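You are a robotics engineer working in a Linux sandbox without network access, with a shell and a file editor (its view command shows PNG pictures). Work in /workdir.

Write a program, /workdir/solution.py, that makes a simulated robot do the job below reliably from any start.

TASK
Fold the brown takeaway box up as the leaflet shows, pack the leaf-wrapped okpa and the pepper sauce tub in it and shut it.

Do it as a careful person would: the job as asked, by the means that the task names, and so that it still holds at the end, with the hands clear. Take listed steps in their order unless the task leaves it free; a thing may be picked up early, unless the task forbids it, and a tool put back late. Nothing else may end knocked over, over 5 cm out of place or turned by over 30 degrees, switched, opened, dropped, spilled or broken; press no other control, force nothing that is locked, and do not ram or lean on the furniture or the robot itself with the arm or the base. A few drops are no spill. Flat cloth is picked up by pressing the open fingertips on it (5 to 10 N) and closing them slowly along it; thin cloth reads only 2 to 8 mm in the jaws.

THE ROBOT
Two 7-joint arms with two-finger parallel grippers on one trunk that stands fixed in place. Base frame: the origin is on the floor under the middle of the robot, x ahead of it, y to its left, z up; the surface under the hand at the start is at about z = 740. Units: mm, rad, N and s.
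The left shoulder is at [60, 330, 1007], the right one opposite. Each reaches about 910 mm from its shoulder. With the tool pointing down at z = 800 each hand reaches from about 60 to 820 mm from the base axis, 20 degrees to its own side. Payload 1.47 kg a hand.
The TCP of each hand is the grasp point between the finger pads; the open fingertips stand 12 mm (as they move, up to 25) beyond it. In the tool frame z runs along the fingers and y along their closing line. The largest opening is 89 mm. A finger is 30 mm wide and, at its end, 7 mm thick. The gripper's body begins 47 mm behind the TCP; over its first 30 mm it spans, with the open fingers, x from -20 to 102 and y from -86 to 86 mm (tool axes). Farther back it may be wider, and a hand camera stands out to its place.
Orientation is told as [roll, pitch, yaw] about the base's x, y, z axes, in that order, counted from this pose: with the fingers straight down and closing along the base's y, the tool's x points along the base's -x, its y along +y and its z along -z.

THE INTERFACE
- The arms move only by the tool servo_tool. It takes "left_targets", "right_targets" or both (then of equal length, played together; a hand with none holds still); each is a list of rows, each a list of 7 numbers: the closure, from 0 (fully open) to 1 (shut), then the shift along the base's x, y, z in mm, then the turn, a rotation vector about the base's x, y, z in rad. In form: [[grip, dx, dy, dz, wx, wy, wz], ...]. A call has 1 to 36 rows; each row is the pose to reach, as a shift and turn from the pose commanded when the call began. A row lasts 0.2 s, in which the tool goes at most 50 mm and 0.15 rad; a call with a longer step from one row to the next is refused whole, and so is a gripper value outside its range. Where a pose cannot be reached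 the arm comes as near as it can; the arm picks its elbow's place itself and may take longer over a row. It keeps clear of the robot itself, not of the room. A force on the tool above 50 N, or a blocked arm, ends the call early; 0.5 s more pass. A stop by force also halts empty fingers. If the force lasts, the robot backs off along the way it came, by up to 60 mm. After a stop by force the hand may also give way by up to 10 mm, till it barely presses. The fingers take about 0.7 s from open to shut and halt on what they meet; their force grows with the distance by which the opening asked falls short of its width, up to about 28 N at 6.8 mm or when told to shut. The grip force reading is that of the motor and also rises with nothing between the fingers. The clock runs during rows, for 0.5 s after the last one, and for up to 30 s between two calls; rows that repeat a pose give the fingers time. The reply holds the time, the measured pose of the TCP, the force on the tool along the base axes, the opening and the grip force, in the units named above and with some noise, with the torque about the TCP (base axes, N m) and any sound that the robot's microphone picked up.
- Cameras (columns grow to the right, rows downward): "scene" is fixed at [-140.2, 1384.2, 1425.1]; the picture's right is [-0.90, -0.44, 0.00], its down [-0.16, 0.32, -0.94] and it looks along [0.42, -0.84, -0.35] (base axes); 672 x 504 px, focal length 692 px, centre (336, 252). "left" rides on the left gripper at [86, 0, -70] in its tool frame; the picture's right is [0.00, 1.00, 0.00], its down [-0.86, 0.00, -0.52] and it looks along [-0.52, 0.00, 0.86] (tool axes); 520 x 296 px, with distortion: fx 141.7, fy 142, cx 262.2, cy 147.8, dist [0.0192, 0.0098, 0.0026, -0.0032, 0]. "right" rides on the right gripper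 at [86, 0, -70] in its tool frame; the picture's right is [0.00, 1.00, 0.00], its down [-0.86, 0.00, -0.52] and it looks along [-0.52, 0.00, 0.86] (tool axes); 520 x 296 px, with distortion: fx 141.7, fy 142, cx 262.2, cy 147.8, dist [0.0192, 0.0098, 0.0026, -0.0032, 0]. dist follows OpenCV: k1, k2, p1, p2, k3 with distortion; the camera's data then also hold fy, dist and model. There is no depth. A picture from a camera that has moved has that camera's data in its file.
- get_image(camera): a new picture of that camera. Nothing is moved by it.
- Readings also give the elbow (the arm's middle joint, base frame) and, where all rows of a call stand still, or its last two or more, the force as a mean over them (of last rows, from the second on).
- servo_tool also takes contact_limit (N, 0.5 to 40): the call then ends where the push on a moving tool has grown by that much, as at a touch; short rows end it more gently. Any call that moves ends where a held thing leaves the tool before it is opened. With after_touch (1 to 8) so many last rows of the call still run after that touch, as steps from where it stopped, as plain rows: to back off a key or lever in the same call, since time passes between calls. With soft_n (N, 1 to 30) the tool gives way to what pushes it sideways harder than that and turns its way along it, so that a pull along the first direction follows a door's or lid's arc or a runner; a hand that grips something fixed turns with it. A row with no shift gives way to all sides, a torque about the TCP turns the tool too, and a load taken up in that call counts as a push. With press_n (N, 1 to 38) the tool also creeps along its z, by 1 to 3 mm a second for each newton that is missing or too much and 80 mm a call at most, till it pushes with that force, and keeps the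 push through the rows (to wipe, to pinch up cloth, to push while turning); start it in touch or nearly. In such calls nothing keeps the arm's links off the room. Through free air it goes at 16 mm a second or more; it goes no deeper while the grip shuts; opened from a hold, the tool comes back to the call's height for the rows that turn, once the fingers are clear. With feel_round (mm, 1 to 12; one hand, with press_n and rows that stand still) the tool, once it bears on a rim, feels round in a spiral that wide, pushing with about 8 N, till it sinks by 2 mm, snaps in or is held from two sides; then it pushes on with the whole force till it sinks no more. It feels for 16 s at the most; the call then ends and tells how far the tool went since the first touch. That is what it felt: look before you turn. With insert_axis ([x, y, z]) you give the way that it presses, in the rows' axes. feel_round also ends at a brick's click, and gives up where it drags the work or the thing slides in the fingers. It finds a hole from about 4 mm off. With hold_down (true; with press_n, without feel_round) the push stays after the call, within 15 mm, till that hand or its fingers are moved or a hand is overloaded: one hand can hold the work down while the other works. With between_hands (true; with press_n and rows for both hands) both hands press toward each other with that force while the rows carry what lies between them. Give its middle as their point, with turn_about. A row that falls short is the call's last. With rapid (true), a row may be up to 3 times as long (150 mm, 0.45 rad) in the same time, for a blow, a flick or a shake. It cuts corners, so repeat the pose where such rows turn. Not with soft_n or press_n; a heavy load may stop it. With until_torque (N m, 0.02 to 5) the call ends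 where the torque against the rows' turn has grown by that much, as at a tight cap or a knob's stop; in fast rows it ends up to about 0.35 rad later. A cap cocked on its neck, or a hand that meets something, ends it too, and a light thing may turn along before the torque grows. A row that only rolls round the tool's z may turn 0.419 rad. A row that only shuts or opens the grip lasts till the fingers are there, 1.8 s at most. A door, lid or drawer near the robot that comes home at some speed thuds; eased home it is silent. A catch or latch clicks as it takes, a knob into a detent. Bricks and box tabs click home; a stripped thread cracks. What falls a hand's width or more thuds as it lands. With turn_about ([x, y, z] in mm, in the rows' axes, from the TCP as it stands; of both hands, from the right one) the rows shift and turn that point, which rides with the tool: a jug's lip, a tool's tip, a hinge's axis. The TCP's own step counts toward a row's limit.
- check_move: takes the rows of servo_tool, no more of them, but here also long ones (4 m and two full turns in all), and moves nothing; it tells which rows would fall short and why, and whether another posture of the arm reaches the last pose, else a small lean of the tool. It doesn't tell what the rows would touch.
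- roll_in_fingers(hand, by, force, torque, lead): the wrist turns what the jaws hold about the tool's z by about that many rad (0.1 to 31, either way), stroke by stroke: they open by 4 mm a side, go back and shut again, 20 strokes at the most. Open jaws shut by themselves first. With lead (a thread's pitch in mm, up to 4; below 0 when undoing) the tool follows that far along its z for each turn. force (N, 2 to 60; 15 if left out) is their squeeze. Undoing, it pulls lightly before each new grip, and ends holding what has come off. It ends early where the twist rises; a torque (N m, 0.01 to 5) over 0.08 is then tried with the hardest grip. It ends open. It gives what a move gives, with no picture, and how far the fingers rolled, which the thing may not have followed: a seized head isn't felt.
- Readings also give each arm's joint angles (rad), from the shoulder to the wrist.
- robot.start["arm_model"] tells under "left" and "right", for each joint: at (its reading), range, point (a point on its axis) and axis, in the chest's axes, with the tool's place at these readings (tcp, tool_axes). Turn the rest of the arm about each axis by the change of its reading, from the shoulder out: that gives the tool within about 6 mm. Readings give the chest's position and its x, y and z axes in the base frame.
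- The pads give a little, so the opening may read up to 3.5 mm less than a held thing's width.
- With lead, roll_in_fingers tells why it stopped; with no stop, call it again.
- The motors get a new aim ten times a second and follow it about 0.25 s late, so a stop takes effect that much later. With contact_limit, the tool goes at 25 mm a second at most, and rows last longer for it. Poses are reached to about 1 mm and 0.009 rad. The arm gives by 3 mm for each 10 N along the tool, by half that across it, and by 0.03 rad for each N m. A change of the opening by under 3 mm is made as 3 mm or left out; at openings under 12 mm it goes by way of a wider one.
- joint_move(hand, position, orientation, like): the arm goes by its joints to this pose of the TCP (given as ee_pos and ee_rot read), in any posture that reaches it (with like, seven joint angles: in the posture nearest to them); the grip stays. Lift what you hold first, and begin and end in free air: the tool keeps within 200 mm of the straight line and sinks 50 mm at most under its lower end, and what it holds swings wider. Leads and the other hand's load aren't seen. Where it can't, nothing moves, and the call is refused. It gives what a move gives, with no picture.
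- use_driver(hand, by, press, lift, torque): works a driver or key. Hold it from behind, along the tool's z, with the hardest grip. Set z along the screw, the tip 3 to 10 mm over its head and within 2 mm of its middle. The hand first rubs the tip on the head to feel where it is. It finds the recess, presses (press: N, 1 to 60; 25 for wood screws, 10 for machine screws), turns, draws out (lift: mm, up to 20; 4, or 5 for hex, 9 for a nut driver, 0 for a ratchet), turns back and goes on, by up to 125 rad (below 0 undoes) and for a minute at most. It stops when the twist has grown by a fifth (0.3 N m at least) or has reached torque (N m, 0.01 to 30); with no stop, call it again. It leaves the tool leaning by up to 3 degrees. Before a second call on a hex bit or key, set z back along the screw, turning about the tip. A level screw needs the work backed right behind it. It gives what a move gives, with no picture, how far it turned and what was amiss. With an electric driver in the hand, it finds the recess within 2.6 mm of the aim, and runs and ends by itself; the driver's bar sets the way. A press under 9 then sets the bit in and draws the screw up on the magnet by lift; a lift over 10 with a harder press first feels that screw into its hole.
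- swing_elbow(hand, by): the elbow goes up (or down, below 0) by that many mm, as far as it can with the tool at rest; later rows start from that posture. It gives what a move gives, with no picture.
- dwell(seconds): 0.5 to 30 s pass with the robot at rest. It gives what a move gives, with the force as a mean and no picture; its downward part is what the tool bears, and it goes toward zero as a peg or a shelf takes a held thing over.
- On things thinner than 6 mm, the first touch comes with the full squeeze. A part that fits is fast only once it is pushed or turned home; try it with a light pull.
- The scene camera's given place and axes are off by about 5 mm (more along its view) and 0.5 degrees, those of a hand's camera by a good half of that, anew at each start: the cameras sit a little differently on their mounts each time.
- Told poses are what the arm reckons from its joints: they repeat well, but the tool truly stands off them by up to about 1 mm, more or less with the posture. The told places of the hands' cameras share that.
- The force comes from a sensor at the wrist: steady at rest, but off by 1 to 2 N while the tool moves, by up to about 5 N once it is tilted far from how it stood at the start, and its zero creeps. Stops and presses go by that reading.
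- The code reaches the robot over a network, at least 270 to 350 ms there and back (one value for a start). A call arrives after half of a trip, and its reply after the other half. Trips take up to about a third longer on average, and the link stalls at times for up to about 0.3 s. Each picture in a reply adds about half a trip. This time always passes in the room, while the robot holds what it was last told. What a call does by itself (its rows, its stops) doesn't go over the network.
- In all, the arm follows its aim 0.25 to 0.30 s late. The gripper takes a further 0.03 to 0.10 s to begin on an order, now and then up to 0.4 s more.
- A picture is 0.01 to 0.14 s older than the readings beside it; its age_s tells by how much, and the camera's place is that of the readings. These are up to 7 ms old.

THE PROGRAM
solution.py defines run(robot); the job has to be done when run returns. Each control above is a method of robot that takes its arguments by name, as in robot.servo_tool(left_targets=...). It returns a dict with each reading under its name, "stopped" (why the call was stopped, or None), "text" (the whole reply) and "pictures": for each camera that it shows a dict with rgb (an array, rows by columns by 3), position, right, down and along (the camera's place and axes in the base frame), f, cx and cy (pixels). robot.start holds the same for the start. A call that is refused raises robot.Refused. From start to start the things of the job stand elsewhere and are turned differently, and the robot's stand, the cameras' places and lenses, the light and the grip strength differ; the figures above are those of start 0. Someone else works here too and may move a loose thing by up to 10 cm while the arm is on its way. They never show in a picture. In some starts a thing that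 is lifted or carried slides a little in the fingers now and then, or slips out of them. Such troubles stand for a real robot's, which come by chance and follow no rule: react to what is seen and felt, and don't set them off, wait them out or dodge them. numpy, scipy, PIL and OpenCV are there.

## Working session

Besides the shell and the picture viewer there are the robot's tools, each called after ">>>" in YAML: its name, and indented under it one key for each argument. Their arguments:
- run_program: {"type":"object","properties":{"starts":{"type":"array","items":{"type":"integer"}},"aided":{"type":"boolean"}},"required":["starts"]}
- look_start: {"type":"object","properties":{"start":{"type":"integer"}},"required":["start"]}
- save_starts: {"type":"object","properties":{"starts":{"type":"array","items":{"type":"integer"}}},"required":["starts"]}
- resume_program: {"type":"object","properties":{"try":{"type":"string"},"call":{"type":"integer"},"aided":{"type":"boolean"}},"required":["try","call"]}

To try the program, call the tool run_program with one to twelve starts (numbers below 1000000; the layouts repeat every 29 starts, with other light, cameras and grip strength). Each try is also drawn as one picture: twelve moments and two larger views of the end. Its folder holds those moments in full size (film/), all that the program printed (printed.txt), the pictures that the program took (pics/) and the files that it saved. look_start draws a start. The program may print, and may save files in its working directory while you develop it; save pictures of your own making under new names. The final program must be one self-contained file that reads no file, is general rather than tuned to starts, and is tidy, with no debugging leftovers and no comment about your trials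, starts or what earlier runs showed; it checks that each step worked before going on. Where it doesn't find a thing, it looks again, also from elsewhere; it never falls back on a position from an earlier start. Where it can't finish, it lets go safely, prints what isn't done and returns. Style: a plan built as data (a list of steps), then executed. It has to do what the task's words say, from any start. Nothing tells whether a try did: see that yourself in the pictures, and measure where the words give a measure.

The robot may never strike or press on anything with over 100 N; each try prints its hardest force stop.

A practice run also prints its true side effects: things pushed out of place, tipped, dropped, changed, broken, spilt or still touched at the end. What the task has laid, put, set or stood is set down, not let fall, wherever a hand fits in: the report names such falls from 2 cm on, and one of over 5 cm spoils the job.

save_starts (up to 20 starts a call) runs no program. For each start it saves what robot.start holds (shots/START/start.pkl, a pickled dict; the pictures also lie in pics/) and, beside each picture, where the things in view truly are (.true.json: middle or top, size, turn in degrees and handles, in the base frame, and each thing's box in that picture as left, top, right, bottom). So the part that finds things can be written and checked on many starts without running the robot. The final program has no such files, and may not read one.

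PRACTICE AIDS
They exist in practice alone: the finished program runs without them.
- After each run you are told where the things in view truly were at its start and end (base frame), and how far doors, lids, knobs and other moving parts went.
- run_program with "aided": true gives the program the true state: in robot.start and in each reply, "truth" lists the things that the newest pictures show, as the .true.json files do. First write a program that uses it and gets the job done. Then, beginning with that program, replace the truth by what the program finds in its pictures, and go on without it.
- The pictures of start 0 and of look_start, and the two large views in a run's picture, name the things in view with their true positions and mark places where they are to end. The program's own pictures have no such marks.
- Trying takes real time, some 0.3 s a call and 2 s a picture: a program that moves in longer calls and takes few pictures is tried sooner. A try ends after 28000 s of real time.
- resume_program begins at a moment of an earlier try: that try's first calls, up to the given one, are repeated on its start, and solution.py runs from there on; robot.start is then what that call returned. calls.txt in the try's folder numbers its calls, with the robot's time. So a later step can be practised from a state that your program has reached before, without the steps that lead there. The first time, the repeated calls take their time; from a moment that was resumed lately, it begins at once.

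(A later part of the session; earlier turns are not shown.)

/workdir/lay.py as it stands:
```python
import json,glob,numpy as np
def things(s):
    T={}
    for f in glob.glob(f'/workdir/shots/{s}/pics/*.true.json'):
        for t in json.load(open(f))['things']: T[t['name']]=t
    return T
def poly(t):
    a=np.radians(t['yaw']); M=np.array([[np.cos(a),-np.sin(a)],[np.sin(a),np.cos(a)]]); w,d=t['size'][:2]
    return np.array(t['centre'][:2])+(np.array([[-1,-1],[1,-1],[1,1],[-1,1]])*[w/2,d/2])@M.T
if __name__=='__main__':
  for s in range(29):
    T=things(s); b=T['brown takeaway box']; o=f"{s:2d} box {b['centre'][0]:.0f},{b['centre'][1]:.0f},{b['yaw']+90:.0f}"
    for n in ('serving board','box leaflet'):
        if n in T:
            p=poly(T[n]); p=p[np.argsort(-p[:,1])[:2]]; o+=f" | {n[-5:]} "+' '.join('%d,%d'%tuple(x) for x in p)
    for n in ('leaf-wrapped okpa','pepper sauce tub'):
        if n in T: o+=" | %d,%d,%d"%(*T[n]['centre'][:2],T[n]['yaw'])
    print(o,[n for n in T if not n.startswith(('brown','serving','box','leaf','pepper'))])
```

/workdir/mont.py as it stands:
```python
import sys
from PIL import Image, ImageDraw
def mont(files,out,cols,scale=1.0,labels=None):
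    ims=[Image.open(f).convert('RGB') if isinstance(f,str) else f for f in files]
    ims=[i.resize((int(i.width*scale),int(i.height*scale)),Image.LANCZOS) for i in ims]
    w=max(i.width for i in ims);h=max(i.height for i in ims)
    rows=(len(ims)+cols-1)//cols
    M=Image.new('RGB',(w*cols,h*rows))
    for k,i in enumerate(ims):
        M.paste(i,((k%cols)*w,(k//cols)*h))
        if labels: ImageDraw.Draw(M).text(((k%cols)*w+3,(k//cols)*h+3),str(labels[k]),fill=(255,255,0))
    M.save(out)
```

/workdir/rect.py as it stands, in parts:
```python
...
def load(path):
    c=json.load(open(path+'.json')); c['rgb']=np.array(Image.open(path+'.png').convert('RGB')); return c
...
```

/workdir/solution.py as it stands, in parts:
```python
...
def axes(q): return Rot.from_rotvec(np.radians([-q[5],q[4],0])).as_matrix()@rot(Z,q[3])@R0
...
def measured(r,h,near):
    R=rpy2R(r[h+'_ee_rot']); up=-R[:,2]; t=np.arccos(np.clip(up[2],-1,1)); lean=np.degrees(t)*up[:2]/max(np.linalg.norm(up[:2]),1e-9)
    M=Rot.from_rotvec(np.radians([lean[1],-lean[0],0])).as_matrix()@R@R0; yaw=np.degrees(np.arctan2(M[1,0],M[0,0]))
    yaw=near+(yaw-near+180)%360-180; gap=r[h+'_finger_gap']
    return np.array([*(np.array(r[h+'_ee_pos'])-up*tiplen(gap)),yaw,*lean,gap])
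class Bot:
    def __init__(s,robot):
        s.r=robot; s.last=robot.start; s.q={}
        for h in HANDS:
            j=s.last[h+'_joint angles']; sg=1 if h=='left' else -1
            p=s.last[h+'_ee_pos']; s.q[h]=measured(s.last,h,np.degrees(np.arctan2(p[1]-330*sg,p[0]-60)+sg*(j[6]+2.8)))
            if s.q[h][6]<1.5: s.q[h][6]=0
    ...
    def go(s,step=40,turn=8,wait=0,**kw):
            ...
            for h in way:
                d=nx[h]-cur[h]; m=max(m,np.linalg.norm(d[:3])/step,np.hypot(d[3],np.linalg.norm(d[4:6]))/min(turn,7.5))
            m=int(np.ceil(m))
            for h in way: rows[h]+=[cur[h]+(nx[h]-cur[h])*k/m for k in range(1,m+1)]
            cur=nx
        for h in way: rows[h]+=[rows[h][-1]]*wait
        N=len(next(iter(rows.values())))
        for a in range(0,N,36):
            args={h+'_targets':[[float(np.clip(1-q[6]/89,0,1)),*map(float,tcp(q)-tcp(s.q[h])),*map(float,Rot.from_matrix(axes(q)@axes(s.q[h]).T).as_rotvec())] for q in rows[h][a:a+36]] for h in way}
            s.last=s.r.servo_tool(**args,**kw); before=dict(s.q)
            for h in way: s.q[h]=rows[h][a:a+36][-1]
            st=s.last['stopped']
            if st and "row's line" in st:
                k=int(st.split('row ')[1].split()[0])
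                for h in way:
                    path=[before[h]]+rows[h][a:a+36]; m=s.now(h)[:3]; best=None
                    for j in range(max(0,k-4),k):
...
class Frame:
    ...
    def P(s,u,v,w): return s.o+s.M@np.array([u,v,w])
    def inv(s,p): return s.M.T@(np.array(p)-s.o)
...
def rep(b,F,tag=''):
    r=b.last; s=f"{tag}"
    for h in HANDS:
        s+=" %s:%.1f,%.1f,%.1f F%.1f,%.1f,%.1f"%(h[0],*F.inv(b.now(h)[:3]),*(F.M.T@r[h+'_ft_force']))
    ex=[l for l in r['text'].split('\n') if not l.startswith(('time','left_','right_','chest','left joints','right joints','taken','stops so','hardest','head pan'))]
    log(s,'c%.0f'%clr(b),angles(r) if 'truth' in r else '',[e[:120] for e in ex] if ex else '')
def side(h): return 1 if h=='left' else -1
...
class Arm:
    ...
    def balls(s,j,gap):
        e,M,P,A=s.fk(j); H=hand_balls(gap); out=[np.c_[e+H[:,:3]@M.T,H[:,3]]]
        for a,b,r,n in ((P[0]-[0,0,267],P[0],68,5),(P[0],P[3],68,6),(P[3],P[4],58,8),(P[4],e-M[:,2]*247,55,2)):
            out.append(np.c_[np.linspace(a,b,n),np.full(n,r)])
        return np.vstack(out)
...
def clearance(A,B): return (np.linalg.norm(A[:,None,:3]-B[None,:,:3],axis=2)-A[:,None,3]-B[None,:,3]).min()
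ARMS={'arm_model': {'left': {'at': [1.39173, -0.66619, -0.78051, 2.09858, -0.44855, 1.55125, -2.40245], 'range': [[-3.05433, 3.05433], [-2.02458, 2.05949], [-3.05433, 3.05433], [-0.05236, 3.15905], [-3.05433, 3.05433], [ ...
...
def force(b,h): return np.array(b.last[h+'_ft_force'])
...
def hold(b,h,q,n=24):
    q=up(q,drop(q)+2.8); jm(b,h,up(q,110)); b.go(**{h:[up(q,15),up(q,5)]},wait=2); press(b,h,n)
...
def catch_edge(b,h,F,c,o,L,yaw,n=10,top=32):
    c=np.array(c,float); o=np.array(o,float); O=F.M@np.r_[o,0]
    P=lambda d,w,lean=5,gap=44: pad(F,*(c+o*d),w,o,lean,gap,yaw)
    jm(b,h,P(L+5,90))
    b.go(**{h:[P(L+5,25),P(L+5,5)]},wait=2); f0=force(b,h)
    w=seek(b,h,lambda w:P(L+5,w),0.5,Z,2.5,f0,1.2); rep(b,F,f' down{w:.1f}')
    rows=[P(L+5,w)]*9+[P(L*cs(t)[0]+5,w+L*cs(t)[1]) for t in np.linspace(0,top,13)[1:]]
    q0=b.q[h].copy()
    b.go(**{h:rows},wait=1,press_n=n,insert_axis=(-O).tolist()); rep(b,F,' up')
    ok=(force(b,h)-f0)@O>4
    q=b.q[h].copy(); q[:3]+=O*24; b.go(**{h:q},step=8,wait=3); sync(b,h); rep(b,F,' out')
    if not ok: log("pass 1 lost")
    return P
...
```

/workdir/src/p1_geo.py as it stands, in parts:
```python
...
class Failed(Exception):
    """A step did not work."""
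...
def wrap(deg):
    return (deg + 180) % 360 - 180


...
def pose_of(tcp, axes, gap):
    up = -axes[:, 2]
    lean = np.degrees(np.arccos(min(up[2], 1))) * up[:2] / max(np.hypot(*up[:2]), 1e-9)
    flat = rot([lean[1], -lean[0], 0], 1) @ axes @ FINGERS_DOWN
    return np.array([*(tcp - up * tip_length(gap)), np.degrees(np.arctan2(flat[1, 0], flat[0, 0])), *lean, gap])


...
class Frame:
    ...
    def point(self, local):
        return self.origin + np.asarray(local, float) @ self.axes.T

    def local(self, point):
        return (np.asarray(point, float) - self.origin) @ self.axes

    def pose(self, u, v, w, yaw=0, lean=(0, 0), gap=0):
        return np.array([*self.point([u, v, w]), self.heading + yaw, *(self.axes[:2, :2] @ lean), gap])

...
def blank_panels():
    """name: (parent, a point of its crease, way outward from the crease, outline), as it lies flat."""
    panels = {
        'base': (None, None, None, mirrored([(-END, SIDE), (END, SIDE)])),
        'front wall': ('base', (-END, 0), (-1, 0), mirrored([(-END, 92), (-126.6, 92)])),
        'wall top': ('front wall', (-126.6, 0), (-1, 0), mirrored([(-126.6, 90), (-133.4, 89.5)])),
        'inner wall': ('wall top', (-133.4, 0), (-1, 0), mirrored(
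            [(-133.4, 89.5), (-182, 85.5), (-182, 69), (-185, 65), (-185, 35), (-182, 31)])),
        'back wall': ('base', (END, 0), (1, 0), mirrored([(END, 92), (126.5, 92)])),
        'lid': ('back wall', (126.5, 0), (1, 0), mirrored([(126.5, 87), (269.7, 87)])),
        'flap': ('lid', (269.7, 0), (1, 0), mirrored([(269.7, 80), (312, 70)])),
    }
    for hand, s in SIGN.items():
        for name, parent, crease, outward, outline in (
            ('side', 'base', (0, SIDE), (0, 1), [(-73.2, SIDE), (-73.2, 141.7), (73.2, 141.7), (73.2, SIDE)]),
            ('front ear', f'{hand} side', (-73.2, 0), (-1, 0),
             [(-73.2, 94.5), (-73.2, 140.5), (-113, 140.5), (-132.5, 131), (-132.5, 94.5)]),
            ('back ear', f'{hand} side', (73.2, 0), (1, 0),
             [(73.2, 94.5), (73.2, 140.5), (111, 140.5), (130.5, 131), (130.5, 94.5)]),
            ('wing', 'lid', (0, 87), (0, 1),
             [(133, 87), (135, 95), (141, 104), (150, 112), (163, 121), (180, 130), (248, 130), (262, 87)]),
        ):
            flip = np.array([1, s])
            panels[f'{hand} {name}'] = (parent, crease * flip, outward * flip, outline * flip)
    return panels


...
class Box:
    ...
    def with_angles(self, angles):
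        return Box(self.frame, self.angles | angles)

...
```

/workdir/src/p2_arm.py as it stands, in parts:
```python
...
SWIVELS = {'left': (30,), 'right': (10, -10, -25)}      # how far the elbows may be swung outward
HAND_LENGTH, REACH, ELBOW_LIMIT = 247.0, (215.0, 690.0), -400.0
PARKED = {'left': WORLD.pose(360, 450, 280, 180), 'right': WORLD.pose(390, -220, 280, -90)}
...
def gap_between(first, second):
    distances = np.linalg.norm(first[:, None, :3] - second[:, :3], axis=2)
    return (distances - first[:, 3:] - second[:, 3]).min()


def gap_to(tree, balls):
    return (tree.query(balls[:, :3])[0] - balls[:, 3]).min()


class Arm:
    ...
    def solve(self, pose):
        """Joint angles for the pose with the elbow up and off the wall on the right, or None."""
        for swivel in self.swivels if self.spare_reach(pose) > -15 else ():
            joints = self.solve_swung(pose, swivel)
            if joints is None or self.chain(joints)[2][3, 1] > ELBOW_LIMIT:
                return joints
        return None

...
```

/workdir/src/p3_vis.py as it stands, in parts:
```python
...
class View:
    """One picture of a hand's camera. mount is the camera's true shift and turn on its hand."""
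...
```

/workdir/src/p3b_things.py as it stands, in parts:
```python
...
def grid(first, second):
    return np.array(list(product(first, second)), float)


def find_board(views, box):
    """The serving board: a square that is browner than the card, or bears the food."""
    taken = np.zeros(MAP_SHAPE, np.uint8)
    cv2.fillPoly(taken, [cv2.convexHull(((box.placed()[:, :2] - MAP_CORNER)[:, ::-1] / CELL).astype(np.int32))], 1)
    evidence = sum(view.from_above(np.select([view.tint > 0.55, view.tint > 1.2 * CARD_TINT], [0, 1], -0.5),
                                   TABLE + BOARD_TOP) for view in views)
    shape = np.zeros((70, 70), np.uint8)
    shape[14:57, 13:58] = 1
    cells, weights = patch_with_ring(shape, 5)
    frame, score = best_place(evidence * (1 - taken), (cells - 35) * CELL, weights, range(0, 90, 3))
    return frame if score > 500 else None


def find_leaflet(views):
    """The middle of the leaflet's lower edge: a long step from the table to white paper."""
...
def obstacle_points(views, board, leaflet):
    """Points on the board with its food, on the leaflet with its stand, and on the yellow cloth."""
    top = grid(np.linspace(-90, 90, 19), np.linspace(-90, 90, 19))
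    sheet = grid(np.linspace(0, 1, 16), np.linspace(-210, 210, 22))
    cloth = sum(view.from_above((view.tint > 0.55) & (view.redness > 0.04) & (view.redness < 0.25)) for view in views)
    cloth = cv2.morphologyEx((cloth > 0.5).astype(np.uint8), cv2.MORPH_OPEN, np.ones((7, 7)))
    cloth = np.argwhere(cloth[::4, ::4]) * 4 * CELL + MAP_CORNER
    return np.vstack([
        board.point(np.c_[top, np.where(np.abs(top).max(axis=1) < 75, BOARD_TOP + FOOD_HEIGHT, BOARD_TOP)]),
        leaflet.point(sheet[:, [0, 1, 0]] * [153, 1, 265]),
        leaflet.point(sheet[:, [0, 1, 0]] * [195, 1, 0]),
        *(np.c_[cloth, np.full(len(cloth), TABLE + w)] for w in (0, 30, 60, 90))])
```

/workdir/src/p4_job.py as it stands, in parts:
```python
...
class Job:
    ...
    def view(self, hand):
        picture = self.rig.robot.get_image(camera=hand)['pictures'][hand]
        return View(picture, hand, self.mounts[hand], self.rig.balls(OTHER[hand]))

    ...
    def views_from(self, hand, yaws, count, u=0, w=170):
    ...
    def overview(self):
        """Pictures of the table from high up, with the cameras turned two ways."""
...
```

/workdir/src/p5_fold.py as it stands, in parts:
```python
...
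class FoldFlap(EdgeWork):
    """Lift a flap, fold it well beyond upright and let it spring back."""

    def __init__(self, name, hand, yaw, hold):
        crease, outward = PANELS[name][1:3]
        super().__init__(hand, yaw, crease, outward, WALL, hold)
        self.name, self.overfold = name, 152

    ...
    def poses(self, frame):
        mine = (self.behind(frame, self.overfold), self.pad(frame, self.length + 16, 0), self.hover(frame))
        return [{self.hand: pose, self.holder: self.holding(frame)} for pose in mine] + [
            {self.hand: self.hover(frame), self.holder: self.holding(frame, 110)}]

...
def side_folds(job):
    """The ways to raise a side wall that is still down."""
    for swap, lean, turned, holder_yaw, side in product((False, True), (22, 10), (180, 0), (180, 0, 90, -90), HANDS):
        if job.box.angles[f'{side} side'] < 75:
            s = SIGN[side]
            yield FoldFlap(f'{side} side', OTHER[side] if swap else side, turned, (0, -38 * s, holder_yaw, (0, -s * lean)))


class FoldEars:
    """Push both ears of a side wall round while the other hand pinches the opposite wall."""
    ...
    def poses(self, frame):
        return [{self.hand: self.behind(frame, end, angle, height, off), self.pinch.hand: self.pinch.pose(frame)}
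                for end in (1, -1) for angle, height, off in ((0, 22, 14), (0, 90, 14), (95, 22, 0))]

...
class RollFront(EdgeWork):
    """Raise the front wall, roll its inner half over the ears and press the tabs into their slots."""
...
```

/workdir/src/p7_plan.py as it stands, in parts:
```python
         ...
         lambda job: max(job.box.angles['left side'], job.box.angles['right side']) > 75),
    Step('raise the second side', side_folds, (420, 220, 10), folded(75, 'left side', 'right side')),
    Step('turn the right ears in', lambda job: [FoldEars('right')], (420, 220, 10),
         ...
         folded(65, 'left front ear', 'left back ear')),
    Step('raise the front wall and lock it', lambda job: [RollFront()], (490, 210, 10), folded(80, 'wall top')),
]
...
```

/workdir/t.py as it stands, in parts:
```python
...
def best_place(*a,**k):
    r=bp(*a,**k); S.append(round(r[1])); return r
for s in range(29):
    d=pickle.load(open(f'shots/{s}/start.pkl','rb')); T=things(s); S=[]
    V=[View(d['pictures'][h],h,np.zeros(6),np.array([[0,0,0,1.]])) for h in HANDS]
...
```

```bash
cd /workdir; cat > dev.py <<'EOF'


# ================================================================ practice harness (not part of the final program)
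import base64, pickle, traceback, time
STATE = None
def log(*a):
    with open('log.txt', 'a') as f: print(*a, file=f)
def short(name): return ''.join(w[0] for w in name.split()).upper()
class Proxy:
    def __init__(s, robot):
        s.r = robot; s.start = robot.start; s.Refused = robot.Refused; s.n = STATE['call'] if STATE else 0; s.T = {}; s.t = 0; s.job = None; s.prev = ''
        s.keep(robot.start)
    def keep(s, r):
        for t in r.get('truth') or []: s.T[t['name'].replace('brown takeaway box ', '')] = t
        s.t = r.get('time', s.t)
    def frame(s):
        b = s.T.get('brown takeaway box')
        return Frame(*b['centre'][:2], b['yaw'] + 90) if b else (s.job.box.frame if s.job.box else WORLD)
    def angles(s): return {short(n): round(t['now']) for n, t in sorted(s.T.items()) if abs(t.get('now', 0)) > 1.6}
    def __getattr__(s, name):
        def call(**kw):
            try: r = getattr(s.r, name)(**kw)
            except s.Refused as e:
                log('   REFUSED', name, str(e)[:200]); raise
            s.n += 1; s.keep(r)
            if name == 'get_image': return r
            F = s.frame(); rig = s.job.rig; old = rig.reading; rig.reading = r
            hands = [h for h in HANDS if h + '_targets' in kw or kw.get('hand') == h or h in rig.holding or name == 'dwell']
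            o = '%d %s' % (s.n, 'J' if name == 'joint_move' else 'D' if name == 'dwell' else 'P' if 'press_n' in kw else 's')
            for h in hands:
                o += ' %s:%.0f,%.0f,%.1f g%.0f' % (h[0], *F.local(rig.pose(h)[:3]), rig.pose(h)[6])
                f = rig.force(h) @ F.axes
                if np.abs(f).max() > 1.5: o += ' F%.0f,%.0f,%.0f' % tuple(f)
            c = gap_between(rig.balls('left'), rig.balls('right')); c2 = min(gap_to(s.job.room, rig.balls(h)) for h in HANDS)
            if c < 12: o += ' ARMS%.0f' % c
            if c2 < 5: o += ' ROOM%.0f' % c2
            rig.reading = old
            A = s.angles(); P = getattr(s, 'A', None) if 'A' in s.__dict__ else {}
            ch = [k for k in sorted(set(A) | set(P)) if abs(A.get(k, 0) - P.get(k, 0)) >= 2]
            s.A = {**P, **{k: A.get(k, 0) for k in ch}}
            o += ''.join(' %s=%d' % (k, A.get(k, 0)) for k in ch)
            b = s.T.get('brown takeaway box')
            if b:
                now = np.array([*b['centre'], b['yaw'] + 90, b['tilt']])
                if 'B' not in s.__dict__ or np.abs(now - s.B).max() >= 2: s.B = now; o += ' box=%d,%d,%d,%d,t%d' % tuple(now)
            ex = [l[:150] for l in r['text'].split('\n') if l and not l.startswith(('time', 'left_', 'right_', 'chest', 'left joints', 'right joints', 'taken', 'stops so', 'hardest', 'head pan'))]
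            log(o, *(ex if ex else ()))
            return r
        return call
_fit_box = fit_box
def fit_box(views, box, slack=None, calibrate=False):
    b, shares, doubt = _fit_box(views, box, slack, calibrate); F = PX.frame(); A = PX.angles()
    d = np.r_[F.local(b.frame.origin)[:2], wrap(b.frame.heading - F.heading)]
    off = ''.join(' %s %.0f/%d' % (short(n), a, A.get(short(n).replace('F', 'LF') if n == 'flap' else short(n).replace('W', 'LW') if 'wing' in n else short(n), 0)) for n, a in b.angles.items() if slack and slack.get(n, 0) > 2)
    log('   fit', ''.join(v.hand[0] for v in views), 'err %.1f,%.1f,%.1f' % tuple(d), 'share', np.round(shares, 2), 'doubt %.1f' % doubt['place'], off, *(['mount', views[0].mount.round(1)] if calibrate else []))
    return b, shares, doubt
_best_of = best_of
def best_of(choices, clearance):
    t = time.time(); c = _best_of(choices, clearance); dt = time.time() - t
    def tell(x):
        if isinstance(x, Frame): return str(x.place.round())
        if isinstance(x, list): return 'via %s' % x[len(x) // 2].place.round()
        return type(x).__name__ + str({k: v for k, v in vars(x).items() if k in ('hand', 'side', 'name', 'yaw', 'hold')}) if hasattr(x, '__dict__') else str(x)
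    log('   chose', *map(tell, c if isinstance(c, tuple) else [c]), 'room %.0f' % clearance(c, -99), '%.1fs' % dt); return c
_init = Failed.__init__
def _failed(self, *a): _init(self, *a); log('   FAILED', *a)
Failed.__init__ = _failed
def save(job, tag):
    st = dict(call=PX.n, time=PX.t, place=job.box.frame.place, angles=job.box.angles, mounts=job.mounts, room=np.array(job.room.data, np.float32), board=job.board.place,
              aims=job.rig.aims, holding=job.rig.holding, packed=job.packed, start={k: PX.start[k] for k in ('arm_model', 'chest position')}, T=PX.T)
    pickle.dump(st, open('state_%s.pkl' % tag, 'wb'))
_do = do
def do(job, step):
    k = PLAN.index(step); log('== step', k, step.title, 'call', PX.n, 't=%.0f' % PX.t, PX.angles()); save(job, k); _do(job, step)
_Job = Job
class Job(_Job):
    def __init__(s, robot):
        super().__init__(robot); robot.job = s
        if STATE:
            s.box = Box(Frame(*STATE['place']), STATE['angles']); s.mounts = STATE['mounts']; s.room = cKDTree(STATE['room']); s.board = Frame(*STATE['board'])
            s.rig.aims = STATE['aims']; s.rig.holding = STATE['holding']; s.packed = STATE['packed']
    def survey(s):
        if not STATE: super().survey()
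_run = run
def run(robot):
    global PX
    PX = Proxy(robot)
    if STATE: PX.start = {**robot.start, **STATE['start']}; PX.T = {**STATE['T'], **PX.T}
    try:
        if 'experiment' in globals(): experiment(Job(PX))
        else: _run(PX)
    except Exception:
        log(traceback.format_exc()[-700:]); print(traceback.format_exc()[-300:])
    log('== end call', PX.n, 't=%.0f' % PX.t, PX.angles())
    if PX.job.box and PX.job.board: save(PX.job, 'end')
    print('t=%.0f' % PX.t, PX.angles())
EOF
cat > build.py <<'EOF'
"""build.py            dev build;  build.py final;  build.py RUN TAG [exp.py]  resume build;  build.py - - exp.py"""
import sys,glob,pickle,base64,py_compile
src=''.join(open(f).read() for f in sorted(glob.glob('/workdir/src/p*.py')))
a=sys.argv[1:]
if a[:1]!=['final']:
    dev=open('/workdir/dev.py').read()
    if a and a[0]!='-':
        d=glob.glob(f'/workdir/runs/{a[0]}*')[0]; raw=open(f'{d}/state_{a[1]}.pkl','rb').read(); st=pickle.loads(raw)
        dev=dev.replace('STATE = None','STATE = pickle.loads(base64.b64decode(%r))'%base64.b64encode(raw))
        line=[l for l in open(d+'/calls.txt') if l.split()[0]==str(st['call'])]
        print('resume try',d.split('/')[-1],'call',st['call'],'t=%.1f'%st['time'],line)
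    src+=dev
    if len(a)>2: src+=open(a[2]).read()
open('/workdir/solution.py','w').write(src); py_compile.compile('/workdir/solution.py',doraise=True)
EOF
cat > mock.py <<'EOF'
import pickle,sys,glob,time,os
from lay import things
G={}; exec(''.join(open(f).read() for f in sorted(glob.glob('src/p*.py'))),G); globals().update({k:v for k,v in G.items() if not k.startswith('__')})
NOM={'side':87,'ear':87,'inner wall':22,'wing':92,'flap':72,'back wall':42}
class Mock:
    class Refused(Exception): pass
    def __init__(s,start):
        s.start=start; s.r={k:v for k,v in start.items() if k.startswith(('left_','right_'))}; s.arms={h:Arm(start,h) for h in HANDS}; s.worst=[99,99]; s.job=None; s.nj=0
    def put(s,h,tcp,axes,j=None):
        s.r[h+'_ee_pos']=tcp; s.r[h+'_ee_rot']=Rotation.from_matrix(axes@FINGERS_DOWN).as_euler('xyz')
        if j is None: j=s.arms[h].solve(pose_of(tcp,axes,s.r[h+'_finger_gap']))
        if j is None: print('   NOIK',h,s.job.box.frame.local(tcp).round()); return
        if abs(j[6]-s.r[h+'_joint angles'][6])>3 and s.servo: print('   J7 WRAP',h)
        s.r[h+'_joint angles']=j
        B=[s.arms[k].balls(np.array(s.r[k+'_joint angles']),s.r[k+'_finger_gap']) for k in HANDS]
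        s.worst=np.minimum(s.worst,[gap_between(*B),min(gap_to(s.job.room,b) for b in B)])
    def reply(s): return {**s.r,'stopped':None,'text':'heard: click, click'}
    def dwell(s,seconds): return s.reply()
    def joint_move(s,hand,position,orientation,like):
        s.nj+=1; s.servo=False; s.put(hand,np.array(position),Rotation.from_euler('xyz',orientation).as_matrix()@FINGERS_DOWN,np.array(like)); return s.reply()
    def servo_tool(s,**kw):
        s.servo=True
        for h in HANDS:
            rows=kw.get(h+'_targets')
            if not rows: continue
            assert len(rows)<=36; R=np.array([[0]*7]+rows); assert np.linalg.norm(np.diff(R[:,1:4],axis=0),axis=1).max()<=50,'step'
            Q=Rotation.from_rotvec(R[:,4:]); assert (Q[1:]*Q[:-1].inv()).magnitude().max()<=0.15,'turn'
            p=np.array(s.r[h+'_ee_pos']); A=Rotation.from_euler('xyz',s.r[h+'_ee_rot']).as_matrix()@FINGERS_DOWN
            for r in rows[::-1][::5][::-1]:
                s.r[h+'_finger_gap']=max(3,(1-r[0])*89); s.put(h,p+r[1:4],Rotation.from_rotvec(r[4:]).as_matrix()@A)
            s.r[h+'_ft_force']=-np.array(kw.get('insert_axis',[0,0,0]))*kw.get('press_n',0)
        return s.reply()
class MJob(Job):
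    def view(s,hand): return None
    def fit(s,views,unknown=(),**k):
        s.box=s.box.with_angles({n:v for n in unknown for k,v in NOM.items() if n.endswith(k)})
    def survey(s):
        s.overview(); t=T['brown takeaway box']; s.box=Box(Frame(*t['centre'][:2],t['yaw']+90))
        V=[View(start['pictures'][h],h,np.zeros(6),np.array([[0,0,0,1.]])) for h in HANDS]
        t=T.get('serving board'); s.board=Frame(*t['centre'][:2],t['yaw']) if t else Frame(460,-220,10)
        t=T.get('box leaflet'); lf=find_leaflet(V)
        if t: lf=Frame(*Frame(*t['centre'][:2],t['yaw']+90).point([-96.5,0,0])[:2],t['yaw']+90)
        s.room=cKDTree(obstacle_points(V,s.board,lf))
        for hand in ('right','left'):
            n=len(s.views_from(hand, SIGN[hand] * np.array([0, 90, 180, 270, 45, 135]), 3, 20, 130)); assert n==3,n
exec(open('mock_extra.py').read()) if os.path.exists('mock_extra.py') else None
bo=G['best_of']
def best_of(choices,clearance):
    c=bo(choices,clearance); r=clearance(c,-99)
    if isinstance(c[0],Frame): out.append('%d,%d,%d'%tuple(c[0].place)+(' %s>%s y%d h%d/%d'%(c[1].hand[0],c[1].name[0],c[1].yaw,c[1].hold[2],np.hypot(*c[1].hold[3])) if isinstance(c[1],FoldFlap) and 'side' in c[1].name else '')+(' r%d'%r if r<14 else ''))
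    elif isinstance(c[0],list): out.append('<%s%s%s>'%(c[1].hand[0],c[1].side[0],' r%d'%r if r<14 else ''))
    return c
G['best_of']=best_of
for s in (map(int,sys.argv[1:]) if len(sys.argv)>1 else range(29)):
    start=pickle.load(open(f'shots/{s}/start.pkl','rb')); T=things(s); out=[]; t0=time.time()
    m=Mock(start); job=m.job=MJob(m)
    try:
        job.survey()
        for step in PLAN:
            if not step.done(job): do(job,step)
            out.append('|')
    except Failed as e: out.append('FAILED %s'%e)
    print(s,*out,'worst',np.round(m.worst),'J',m.nj,'%.0fs'%(time.time()-t0),flush=True)
EOF
python3 - <<'EOF'
s=open('/workdir/src/p3b_things.py').read()
s=s.replace("grid(np.linspace(0, 1, 16), np.linspace(-210, 210, 22))","grid(np.linspace(0, 1, 30), np.linspace(-210, 210, 43))")
open('/workdir/src/p3b_things.py','w').write(s)
EOF
(python3 mock.py $(seq 0 14) > v/m1.txt 2>&1 &  python3 mock.py $(seq 15 28) > v/m2.txt 2>&1; wait); cat v/m1.txt v/m2.txt | cut -c1-250
```

```text
0 492,151,9 l>l y180 h180/22 | 420,220,10 r>r y180 h180/22 <ll> | 420,220,10 | 440,240,0 <ll> | 490,210,10 <ll> | worst [13. 66.] J 34 2s
1 605,177,121 r>l y180 h90/10 | 420,220,10 r>r y180 h180/22 <ll> | 420,220,10 | 440,240,0 <ll> | 490,210,10 <ll> | worst [13. 99.] J 35 2s
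2 504,182,25 l>l y180 h180/22 | 420,220,10 r>r y180 h180/22 <ll> | 420,220,10 | 440,240,0 <ll> | 490,210,10 <ll> | worst [13. 77.] J 34 2s
3 533,140,40 l>l y180 h90/10 | 420,220,10 r>r y180 h180/22 <ll> | 420,220,10 | 440,240,0 <ll> | 490,210,10 <ll> | worst [13. 82.] J 34 2s
4 435,120,60 r>r y180 h0/22 | 420,220,10 l>l y180 h180/22 <lr> | 420,220,10 | 440,240,0 <ll> | 490,210,10 <ll> | worst [13. 99.] J 35 2s
5 537,27,-2 l>l y180 h180/22 | 420,220,10 r>r y180 h180/22 <ll> | 420,220,10 | 440,240,0 <ll> | 490,210,10 <ll> | worst [13. 69.] J 34 2s
6 364,241,-9 l>l y180 h180/22 | 420,260,10 r>r y180 h180/22 <ll> | 420,220,10 <ll> | 440,260,0 <ll> | 470,230,10 <ll> | worst [13. 22.] J 36 3s
7 480,283,80 l>r y180 h180/22 r-13 FAILED there is no free way for the right arm worst [-11.  99.] J 14 1s
8 487,133,31 l>l y180 h180/22 | 420,220,10 r>r y180 h180/22 <ll> | 420,220,10 | 440,240,0 <ll> | 490,210,10 <ll> | worst [13. 99.] J 34 2s
9 428,228,33 l>l y180 h180/22 | 428,228,33 r>r y180 h180/22 | 420,220,10 <ll> | 440,240,0 <ll> | 490,210,10 <ll> | worst [13. 77.] J 36 2s
10 539,119,-1 l>l y180 h180/22 | 420,220,10 r>r y180 h180/22 <ll> | 420,220,10 | 440,240,0 <ll> | 490,210,10 <ll> | worst [13. 80.] J 34 2s
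11 401,245,-4 l>l y180 h180/22 | 420,260,10 r>r y180 h180/22 <ll> | 400,240,10 <ll> | 440,240,0 <ll> | 470,230,10 <ll> | worst [13. 24.] J 37 3s
12 466,180,18 l>l y180 h180/22 | 420,220,10 r>r y180 h180/22 <ll> | 420,220,10 | 440,240,0 <ll> | 490,210,10 <ll> | worst [13. 99.] J 34 2s
13 441,136,-11 l>l y180 h180/22 | 420,220,10 r>r y180 h180/22 <ll> | 420,220,10 | 440,240,0 <ll> | 490,210,10 <ll> | worst [13. 99.] J 34 2s
14 521,270,-6 l>l y180 h180/22 | 420,220,10 r>r y180 h180/22 <ll> | 420,220,10 | 440,240,0 <ll> | 490,210,10 <ll> | worst [13. 43.] J 34 2s
15 471,168,-19 l>l y180 h180/22 | 420,220,10 r>r y180 h180/22 <ll> | 420,220,10 | 440,240,0 <ll> | 490,210,10 <ll> | worst [13. 72.] J 34 2s
16 406,77,85 r>r y180 h0/22 | 420,220,10 l>l y180 h180/22 <lr> | 420,220,10 | 440,240,0 <ll> | 490,210,10 <ll> | worst [13. 99.] J 35 2s
17 471,73,9 l>l y180 h180/22 | 420,220,10 r>r y180 h180/22 <ll> | 420,220,10 | 440,240,0 <ll> | 490,210,10 <ll> | worst [13. 99.] J 34 2s
18 515,93,20 l>l y180 h180/22 | 420,220,10 r>r y180 h180/22 <ll> | 420,220,10 | 440,240,0 <ll> | 490,210,10 <ll> | worst [13. 99.] J 34 2s
19 362,29,-5 l>l y180 h180/22 | 420,220,10 r>r y180 h180/22 <ll> | 420,220,10 | 440,240,0 <ll> | 490,210,10 <ll> | worst [13. 61.] J 34 2s
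20 411,222,31 l>l y180 h180/22 | 411,222,31 r>r y180 h180/22 | 420,220,10 <ll> | 440,240,0 <ll> | 490,210,10 <ll> | worst [13. 50.] J 36 2s
21 535,137,13 l>l y180 h180/22 | 420,220,10 r>r y180 h180/22 <ll> | 420,220,10 | 440,240,0 <ll> | 490,210,10 <ll> | worst [13. 99.] J 34 2s
22 507,116,-18 l>l y180 h180/22 | 420,220,10 r>r y180 h180/22 <ll> | 420,220,10 | 440,240,0 <ll> | 490,210,10 <ll> | worst [13. 81.] J 34 2s
23 443,226,-15 l>l y180 h180/22 | 400,220,10 r>r y180 h180/22 <ll> | 400,220,10 | 440,240,0 <ll> | 490,210,10 <ll> | worst [13. 25.] J 34 2s
24 379,38,1 l>l y180 h180/22 | 420,220,10 r>r y180 h180/22 <ll> | 420,220,10 | 440,240,0 <ll> | 490,210,10 <ll> | worst [13. 69.] J 34 2s
25 392,147,3 l>l y180 h180/22 | 420,220,10 r>r y180 h180/22 <ll> | 420,220,10 | 440,240,0 <ll> | 490,210,10 <ll> | worst [13. 49.] J 35 2s
26 415,167,-11 l>l y180 h180/22 | 420,220,10 r>r y180 h180/22 <ll> | 420,220,10 | 440,240,0 <ll> | 490,210,10 <ll> | worst [13. 59.] J 34 2s
27 439,40,12 l>l y180 h180/22 | 420,220,10 r>r y180 h180/22 <ll> | 420,220,10 | 440,240,0 <ll> | 490,210,10 <ll> | worst [13. 72.] J 34 2s
28 430,87,-2 l>l y180 h180/22 | 420,220,10 r>r y180 h180/22 <ll> | 420,220,10 | 440,240,0 <ll> | 490,210,10 <ll> | worst [13. 99.] J 34 2s
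```

```bash
cd /workdir; cat > t2.py <<'EOF'
import pickle,time,glob
exec(''.join(open(f).read() for f in sorted(glob.glob('src/p*.py'))))
class R: start=pickle.load(open('shots/20/start.pkl','rb'))
job=Job(R); ROOMY=60
ways=[FoldFlap('right side','right',180,(0,38,180,(0,22))),FoldFlap('left side','left',180,(0,-38,180,(0,-22))),FoldEars('right'),FoldEars('left'),RollFront()]
for psi in (-10,0,10,20):
  for y in (200,230,260):
    print(psi,y,' | '.join(' '.join('%3.0f'%max(-99,job.clearance(w.poses(Frame(x,y,psi)))) for w in ways) for x in (410,440,470,500)))
EOF
python3 t2.py
```

```text
-10 200  20  20  42  14 -99 |  20  20  49  21 -25 |  20  20  41  28 -14 |  20  20  18  35 -22
-10 230  20  20  41  16 -66 |  20  20  41  23 -45 |  20  20  20  29 -32 |  20  20  -2  36 -26
-10 260  20  20  39  18 -85 |  20  20  19  25 -58 |  20  20  -1  31 -44 |  20  20 -99  38 -99
0 200  20  20  37   7  11 |  20  20  42  14  12 |  20  20  20  21   5 |  20  20  -3  28  -3
0 230  20  20  37   8 -18 |  20  20  21  15  -7 |  20  20  -0  22  -1 |  20  20 -99  29  -8
0 260  20  20  19  10 -46 |  20  20  -1  17 -31 |  20  20 -99  23 -11 |  20  20 -99  30 -14
10 200  20  20  33 -99  18 |  20  20  22   8  18 |  20  20  -0  15  18 |  20  20 -99  22  18
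10 230  20  20  21 -99  16 |  20  20   0   8  18 |  20  20 -99  15  18 |  20  20 -99  22  12
10 260  20  20  -2 -99   5 |  20  20 -99   9  17 |  20  20 -99  16  11 |  20  20 -99  22   5
20 200  20  20  12 -99  18 |  20  20 -11 -99  18 |  20  20 -99  11  18 |  20  20 -99  18  18
20 230  20  20  -6 -99  18 |  20  20 -99 -99  18 |  20  20 -99  10  18 |  20  20 -99  17  18
20 260  20  20 -99 -99  18 |  20  20 -99 -99  18 |  20  20 -99  10  18 |  16  14 -99   6  14
```

```bash
cd /workdir; python3 - <<'EOF'
s=open('src/p5_fold.py').read()
s=s.replace('''    def __init__(self, name, hand, yaw, hold):
        crease, outward = PANELS[name][1:3]
        super().__init__(hand, yaw, crease, outward, WALL, hold)''','''    def __init__(self, name, hand, yaw, hold):
        crease, outward = PANELS[name][1:3]
        super().__init__(hand, yaw, (hold[0], crease[1]), outward, WALL, hold)''')
s=s.replace('''    for swap, lean, turned, holder_yaw, side in product((False, True), (22, 10), (180, 0), (180, 0, 90, -90), HANDS):
        if job.box.angles[f'{side} side'] < 75:
            s = SIGN[side]
            yield FoldFlap(f'{side} side', OTHER[side] if swap else side, turned, (0, -38 * s, holder_yaw, (0, -s * lean)))
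''','''    stances = ((0, 0, 22), (0, 0, 10), (-40, -22, 12), (40, 22, 12))
    for (u, lengthwise, away), swap, yaw, holder_yaw, side in product(
            stances, (False, True), (180, 0), (180, 0, 90, -90), HANDS):
        if job.box.angles[f'{side} side'] < 75:
            hold = (u, -38 * SIGN[side], holder_yaw, (lengthwise, -away * SIGN[side]))
            yield FoldFlap(f'{side} side', OTHER[side] if swap else side, yaw, hold)
''')
open('src/p5_fold.py','w').write(s)
s=open('src/p2_arm.py').read().replace("(215.0, 690.0)","(195.0, 690.0)"); open('src/p2_arm.py','w').write(s)
s=open('src/p7_plan.py').read().replace("(420, 220, 10)","(430, 215, 0)").replace("(490, 210, 10)","(485, 205, 10)"); open('src/p7_plan.py','w').write(s)
s=open('src/p3b_things.py').read()
s=s.replace('''    frame, score = best_place(evidence * (1 - taken), (cells - 35) * CELL, weights, range(0, 90, 3))
''','''    taken[:, int((200 - MAP_CORNER[1]) / CELL):] = 1
    frame, score = best_place(evidence * (1 - taken), (cells - 35) * CELL, weights, range(0, 90, 3))
''')
open('src/p3b_things.py','w').write(s)
EOF
python3 mock.py 1 4 6 7 11 16 23 14 | cut -c1-250; python3 build.py
```

```text
1 605,177,121 r>l y180 h90/10 | 430,215,0 r>r y180 h180/22 <ll> FAILED there is no free way for the left arm worst [34. 99.] J 19 1s
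4 435,120,60 r>r y180 h0/22 | 430,215,0 l>l y180 h180/22 <lr> | 430,215,0 | 450,215,0 <ll> | 485,205,10 <ll> | worst [15. 99.] J 36 2s
6 364,241,-9 l>l y180 h180/22 | 430,255,0 r>r y180 h180/25 <ll> | 410,215,10 <ll> | 450,255,0 <ll> | 485,225,10 <ll> FAILED there is no free way for the left arm worst [15. 26.] J 30 5s
7 480,283,80 l>r y180 h180/25 | 430,255,10 l>l y180 h180/22 <lr> | 390,235,10 <ll> | 470,255,10 <ll> FAILED there is no free way for the left arm worst [15. 57.] J 26 5s
11 401,245,-4 l>l y180 h180/22 | 401,245,-4 r>r y180 h180/25 | 401,245,-4 | 450,215,0 <ll> | 485,225,10 <ll> | worst [11. 25.] J 35 2s
16 406,77,85 r>r y180 h0/22 | 430,215,0 l>l y180 h180/22 <lr> | 430,215,0 | 450,215,0 <ll> | 485,205,10 <ll> | worst [15. 99.] J 36 2s
23 443,226,-15 l>l y180 h180/22 | 443,226,-15 r>r y180 h180/22 FAILED there is no free way for the left arm worst [20. 93.] J 18 1s
14 521,270,-6 l>l y180 h180/22 | 430,215,0 r>r y180 h180/22 <ll> FAILED there is no free way for the left arm worst [20. 93.] J 18 1s
```

>>> run_program:
  starts: [20]
  aided: true

```text
start 20: the program ran to its end; ended at 13 s after 8 calls; force stops 0; side effects: none; picture: runs/046_start20/film.png
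truly, at the start (base frame, mm): brown takeaway box middle [411.0, 222.0, 741.0], turned -59.0 degrees; leaf-wrapped okpa middle [367.0, -87.0, 765.0], turned -25.0 degrees; brown takeaway box inside top [412.0, 223.0, 743.0], turned -59.0 degrees; pepper sauce tub middle [326.0, -164.0, 764.0], turned -28.0 degrees; serving board middle [347.0, -124.0, 744.0], turned -28.0 degrees; brown takeaway box right front ear middle [383.0, 69.0, 741.0], turned to -0.0 degrees (shut 90.0, open 0.0); box leaflet middle [703.0, -167.0, 873.0], turned -86.0 degrees; brown takeaway box right side middle [471.0, 122.0, 741.0], turned to 0.0 degrees (shut 90.0, open 0.0); brown takeaway box front wall middle [323.0, 170.0, 741.0], turned to -0.0 degrees (shut 90.0, open 0.0); brown takeaway box back wall middle [498.0, 275.0, 741.0], turned to -0.0 degrees (shut 90.0, open 0.0); brown takeaway box left side middle [350.0, 322.0, 741.0], turned to 0.0 degrees (shut 90.0, open 0.0); brown takeaway box wall top middle [299.0, 155.0, 741.0], turned to -0.0 degrees (shut 90.0, open 0.0); brown takeaway box left front ear middle [263.0, 269.0, 741.0], turned to -0.0 degrees (shut 90.0, open 0.0); brown takeaway box left back ear middle [437.0, 374.0, 741.0], turned to 0.0 degrees (shut 90.0, open 0.0); brown takeaway box inner wall middle [275.0, 140.0, 741.0], turned to -0.0 degrees (shut 90.0, open 0.0); brown takeaway box right back ear middle [557.0, 175.0, 741.0], turned to 0.0 degrees (shut 90.0, open 0.0)
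truly, at the end (base frame, mm): brown takeaway box middle [411.0, 222.0, 741.0], turned -59.0 degrees; leaf-wrapped okpa middle [367.0, -87.0, 765.0], turned -25.0 degrees; brown takeaway box inside top [412.0, 223.0, 743.0], turned -59.0 degrees; pepper sauce tub middle [326.0, -164.0, 764.0], turned -28.0 degrees; brown takeaway box left back ear middle [437.0, 374.0, 741.0], turned to 0.0 degrees (shut 90.0, open 0.0); serving board middle [347.0, -124.0, 744.0], turned -28.0 degrees; brown takeaway box left side middle [350.0, 322.0, 741.0], turned to 0.0 degrees (shut 90.0, open 0.0); brown takeaway box left lid wing middle [528.0, 417.0, 741.0], turned to 0.0 degrees (shut 90.0, open 0.0); brown takeaway box back wall middle [498.0, 275.0, 741.0], turned to -0.0 degrees (shut 90.0, open 0.0); brown takeaway box left front ear middle [263.0, 269.0, 741.0], turned to -0.0 degrees (shut 90.0, open 0.0); brown takeaway box lid middle [580.0, 324.0, 741.0], turned to 0.0 degrees (shut 90.0, open 0.0); box leaflet middle [703.0, -167.0, 873.0], turned -86.0 degrees; brown takeaway box right front ear middle [383.0, 69.0, 741.0], turned to -0.0 degrees (shut 90.0, open 0.0); brown takeaway box front wall middle [323.0, 170.0, 741.0], turned to -0.0 degrees (shut 90.0, open 0.0); brown takeaway box lid flap middle [659.0, 372.0, 741.0], turned to 0.0 degrees (shut 90.0, open 0.0); brown takeaway box wall top middle [299.0, 155.0, 741.0], turned to -0.0 degrees (shut 90.0, open 0.0)
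truly, parts that move: brown takeaway box right front ear turns from 90 (shut) to 0 (open) degrees: -0 at the start, -0 to -0 on the way, -0 at the end; brown takeaway box right side turns from 90 (shut) to 0 (open) degrees: 0 at the start, 0 to 0 on the way, 0 at the end; brown takeaway box front wall turns from 90 (shut) to 0 (open) degrees: -0 at the start, -0 to -0 on the way, -0 at the end; brown takeaway box back wall turns from 90 (shut) to 0 (open) degrees: -0 at the start, -0 to -0 on the way, -0 at the end; brown takeaway box left side turns from 90 (shut) to 0 (open) degrees: 0 at the start, 0 to 0 on the way, 0 at the end; brown takeaway box wall top turns from 90 (shut) to 0 (open) degrees: -0 at the start, -0 to -0 on the way, -0 at the end; brown takeaway box left front ear turns from 90 (shut) to 0 (open) degrees: -0 at the start, -0 to -0 on the way, -0 at the end; brown takeaway box left back ear turns from 90 (shut) to 0 (open) degrees: 0 at the start, 0 to 0 on the way, 0 at the end
()
    ~~~~~~~~~~^^
  File "solution.py", line 1247, in survey
    if not STATE: super().survey()
                  ~~~~~~~~~~~~~~^^
  File "solution.py", line 825, in survey
    raise Failed('the board or the leaflet is not to be seen')
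<run_path>.Failed: the board or the leaflet is not to be seen

t=12 {}
```

```bash
cd /workdir; cat L M; cut -c1-200 $(ls -d runs/* | tail -1)/log.txt
```

```text
#!/bin/bash
d=$(ls -d /workdir/runs/*/ | tail -1); echo $d; cat $d/log.txt
./L | sed -E 's/ (LBE|RBE|LFE|RFE|LS|RS|FW|IW|WT)=(8[3-9]|9[0-6])//g' | cut -c1-250
1 J l:82,159,279.5 g89 box=411,222,741,31,t0
3 J l:82,158,279.3 g89
5 J r:-211,-330,279.5 g89
7 J r:-211,-330,280.0 g89
   fit llrr err 2.6,-2.2,-0.0 share [0.89 0.82 0.   0.98] doubt 0.5 
   FAILED the board or the leaflet is not to be seen
Traceback (most recent call last):
  File "solution.py", line 1255, in run
    else: _run(PX)
          ~~~~^^^^
  File "solution.py", line 1159, in run
    job.survey()
    ~~~~~~~~~~^^
  File "solution.py", line 1247, in survey
    if not STATE: super().survey()
                  ~~~~~~~~~~~~~~^^
  File "solution.py", line 825, in survey
    raise Failed('the board or the leaflet is not to be seen')
<run_path>.Failed: the board or the leaflet is not to be seen

== end call 8 t=12 {}
```

```bash
cd /workdir; ls runs/046_start20/pics; python3 -c "
from mont import mont; import glob
mont(sorted(glob.glob('runs/046_start20/pics/*.png')),'v/m.png',2,1.2)"; python3 - <<'EOF'
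import json
print({k:(v if not isinstance(v,list) or len(v)<6 else '..') for k,v in json.load(open(sorted(__import__('glob').glob('/workdir/runs/046_start20/pics/*t.json'))[0])).items()})
EOF
```

```text
000_left.json
000_left.png
000_right.json
000_right.png
000_scene.json
000_scene.png
002_left.json
002_left.png
005_left.json
005_left.png
007_right.json
007_right.png
010_right.json
010_right.png
{'position': [317.2, 227.5, 1147.1], 'right': [-0.0005, 1.0, -0.0033], 'down': [0.8566, 0.0021, 0.516], 'along': [0.516, -0.0027, -0.8566], 'f': 141.7, 'cx': 262.2, 'cy': 147.8, 'fy': 142.0, 'dist': [0.0192, 0.0098, 0.0026, -0.0032, 0], 'model': 'radial', 'age_s': 0.031}
```

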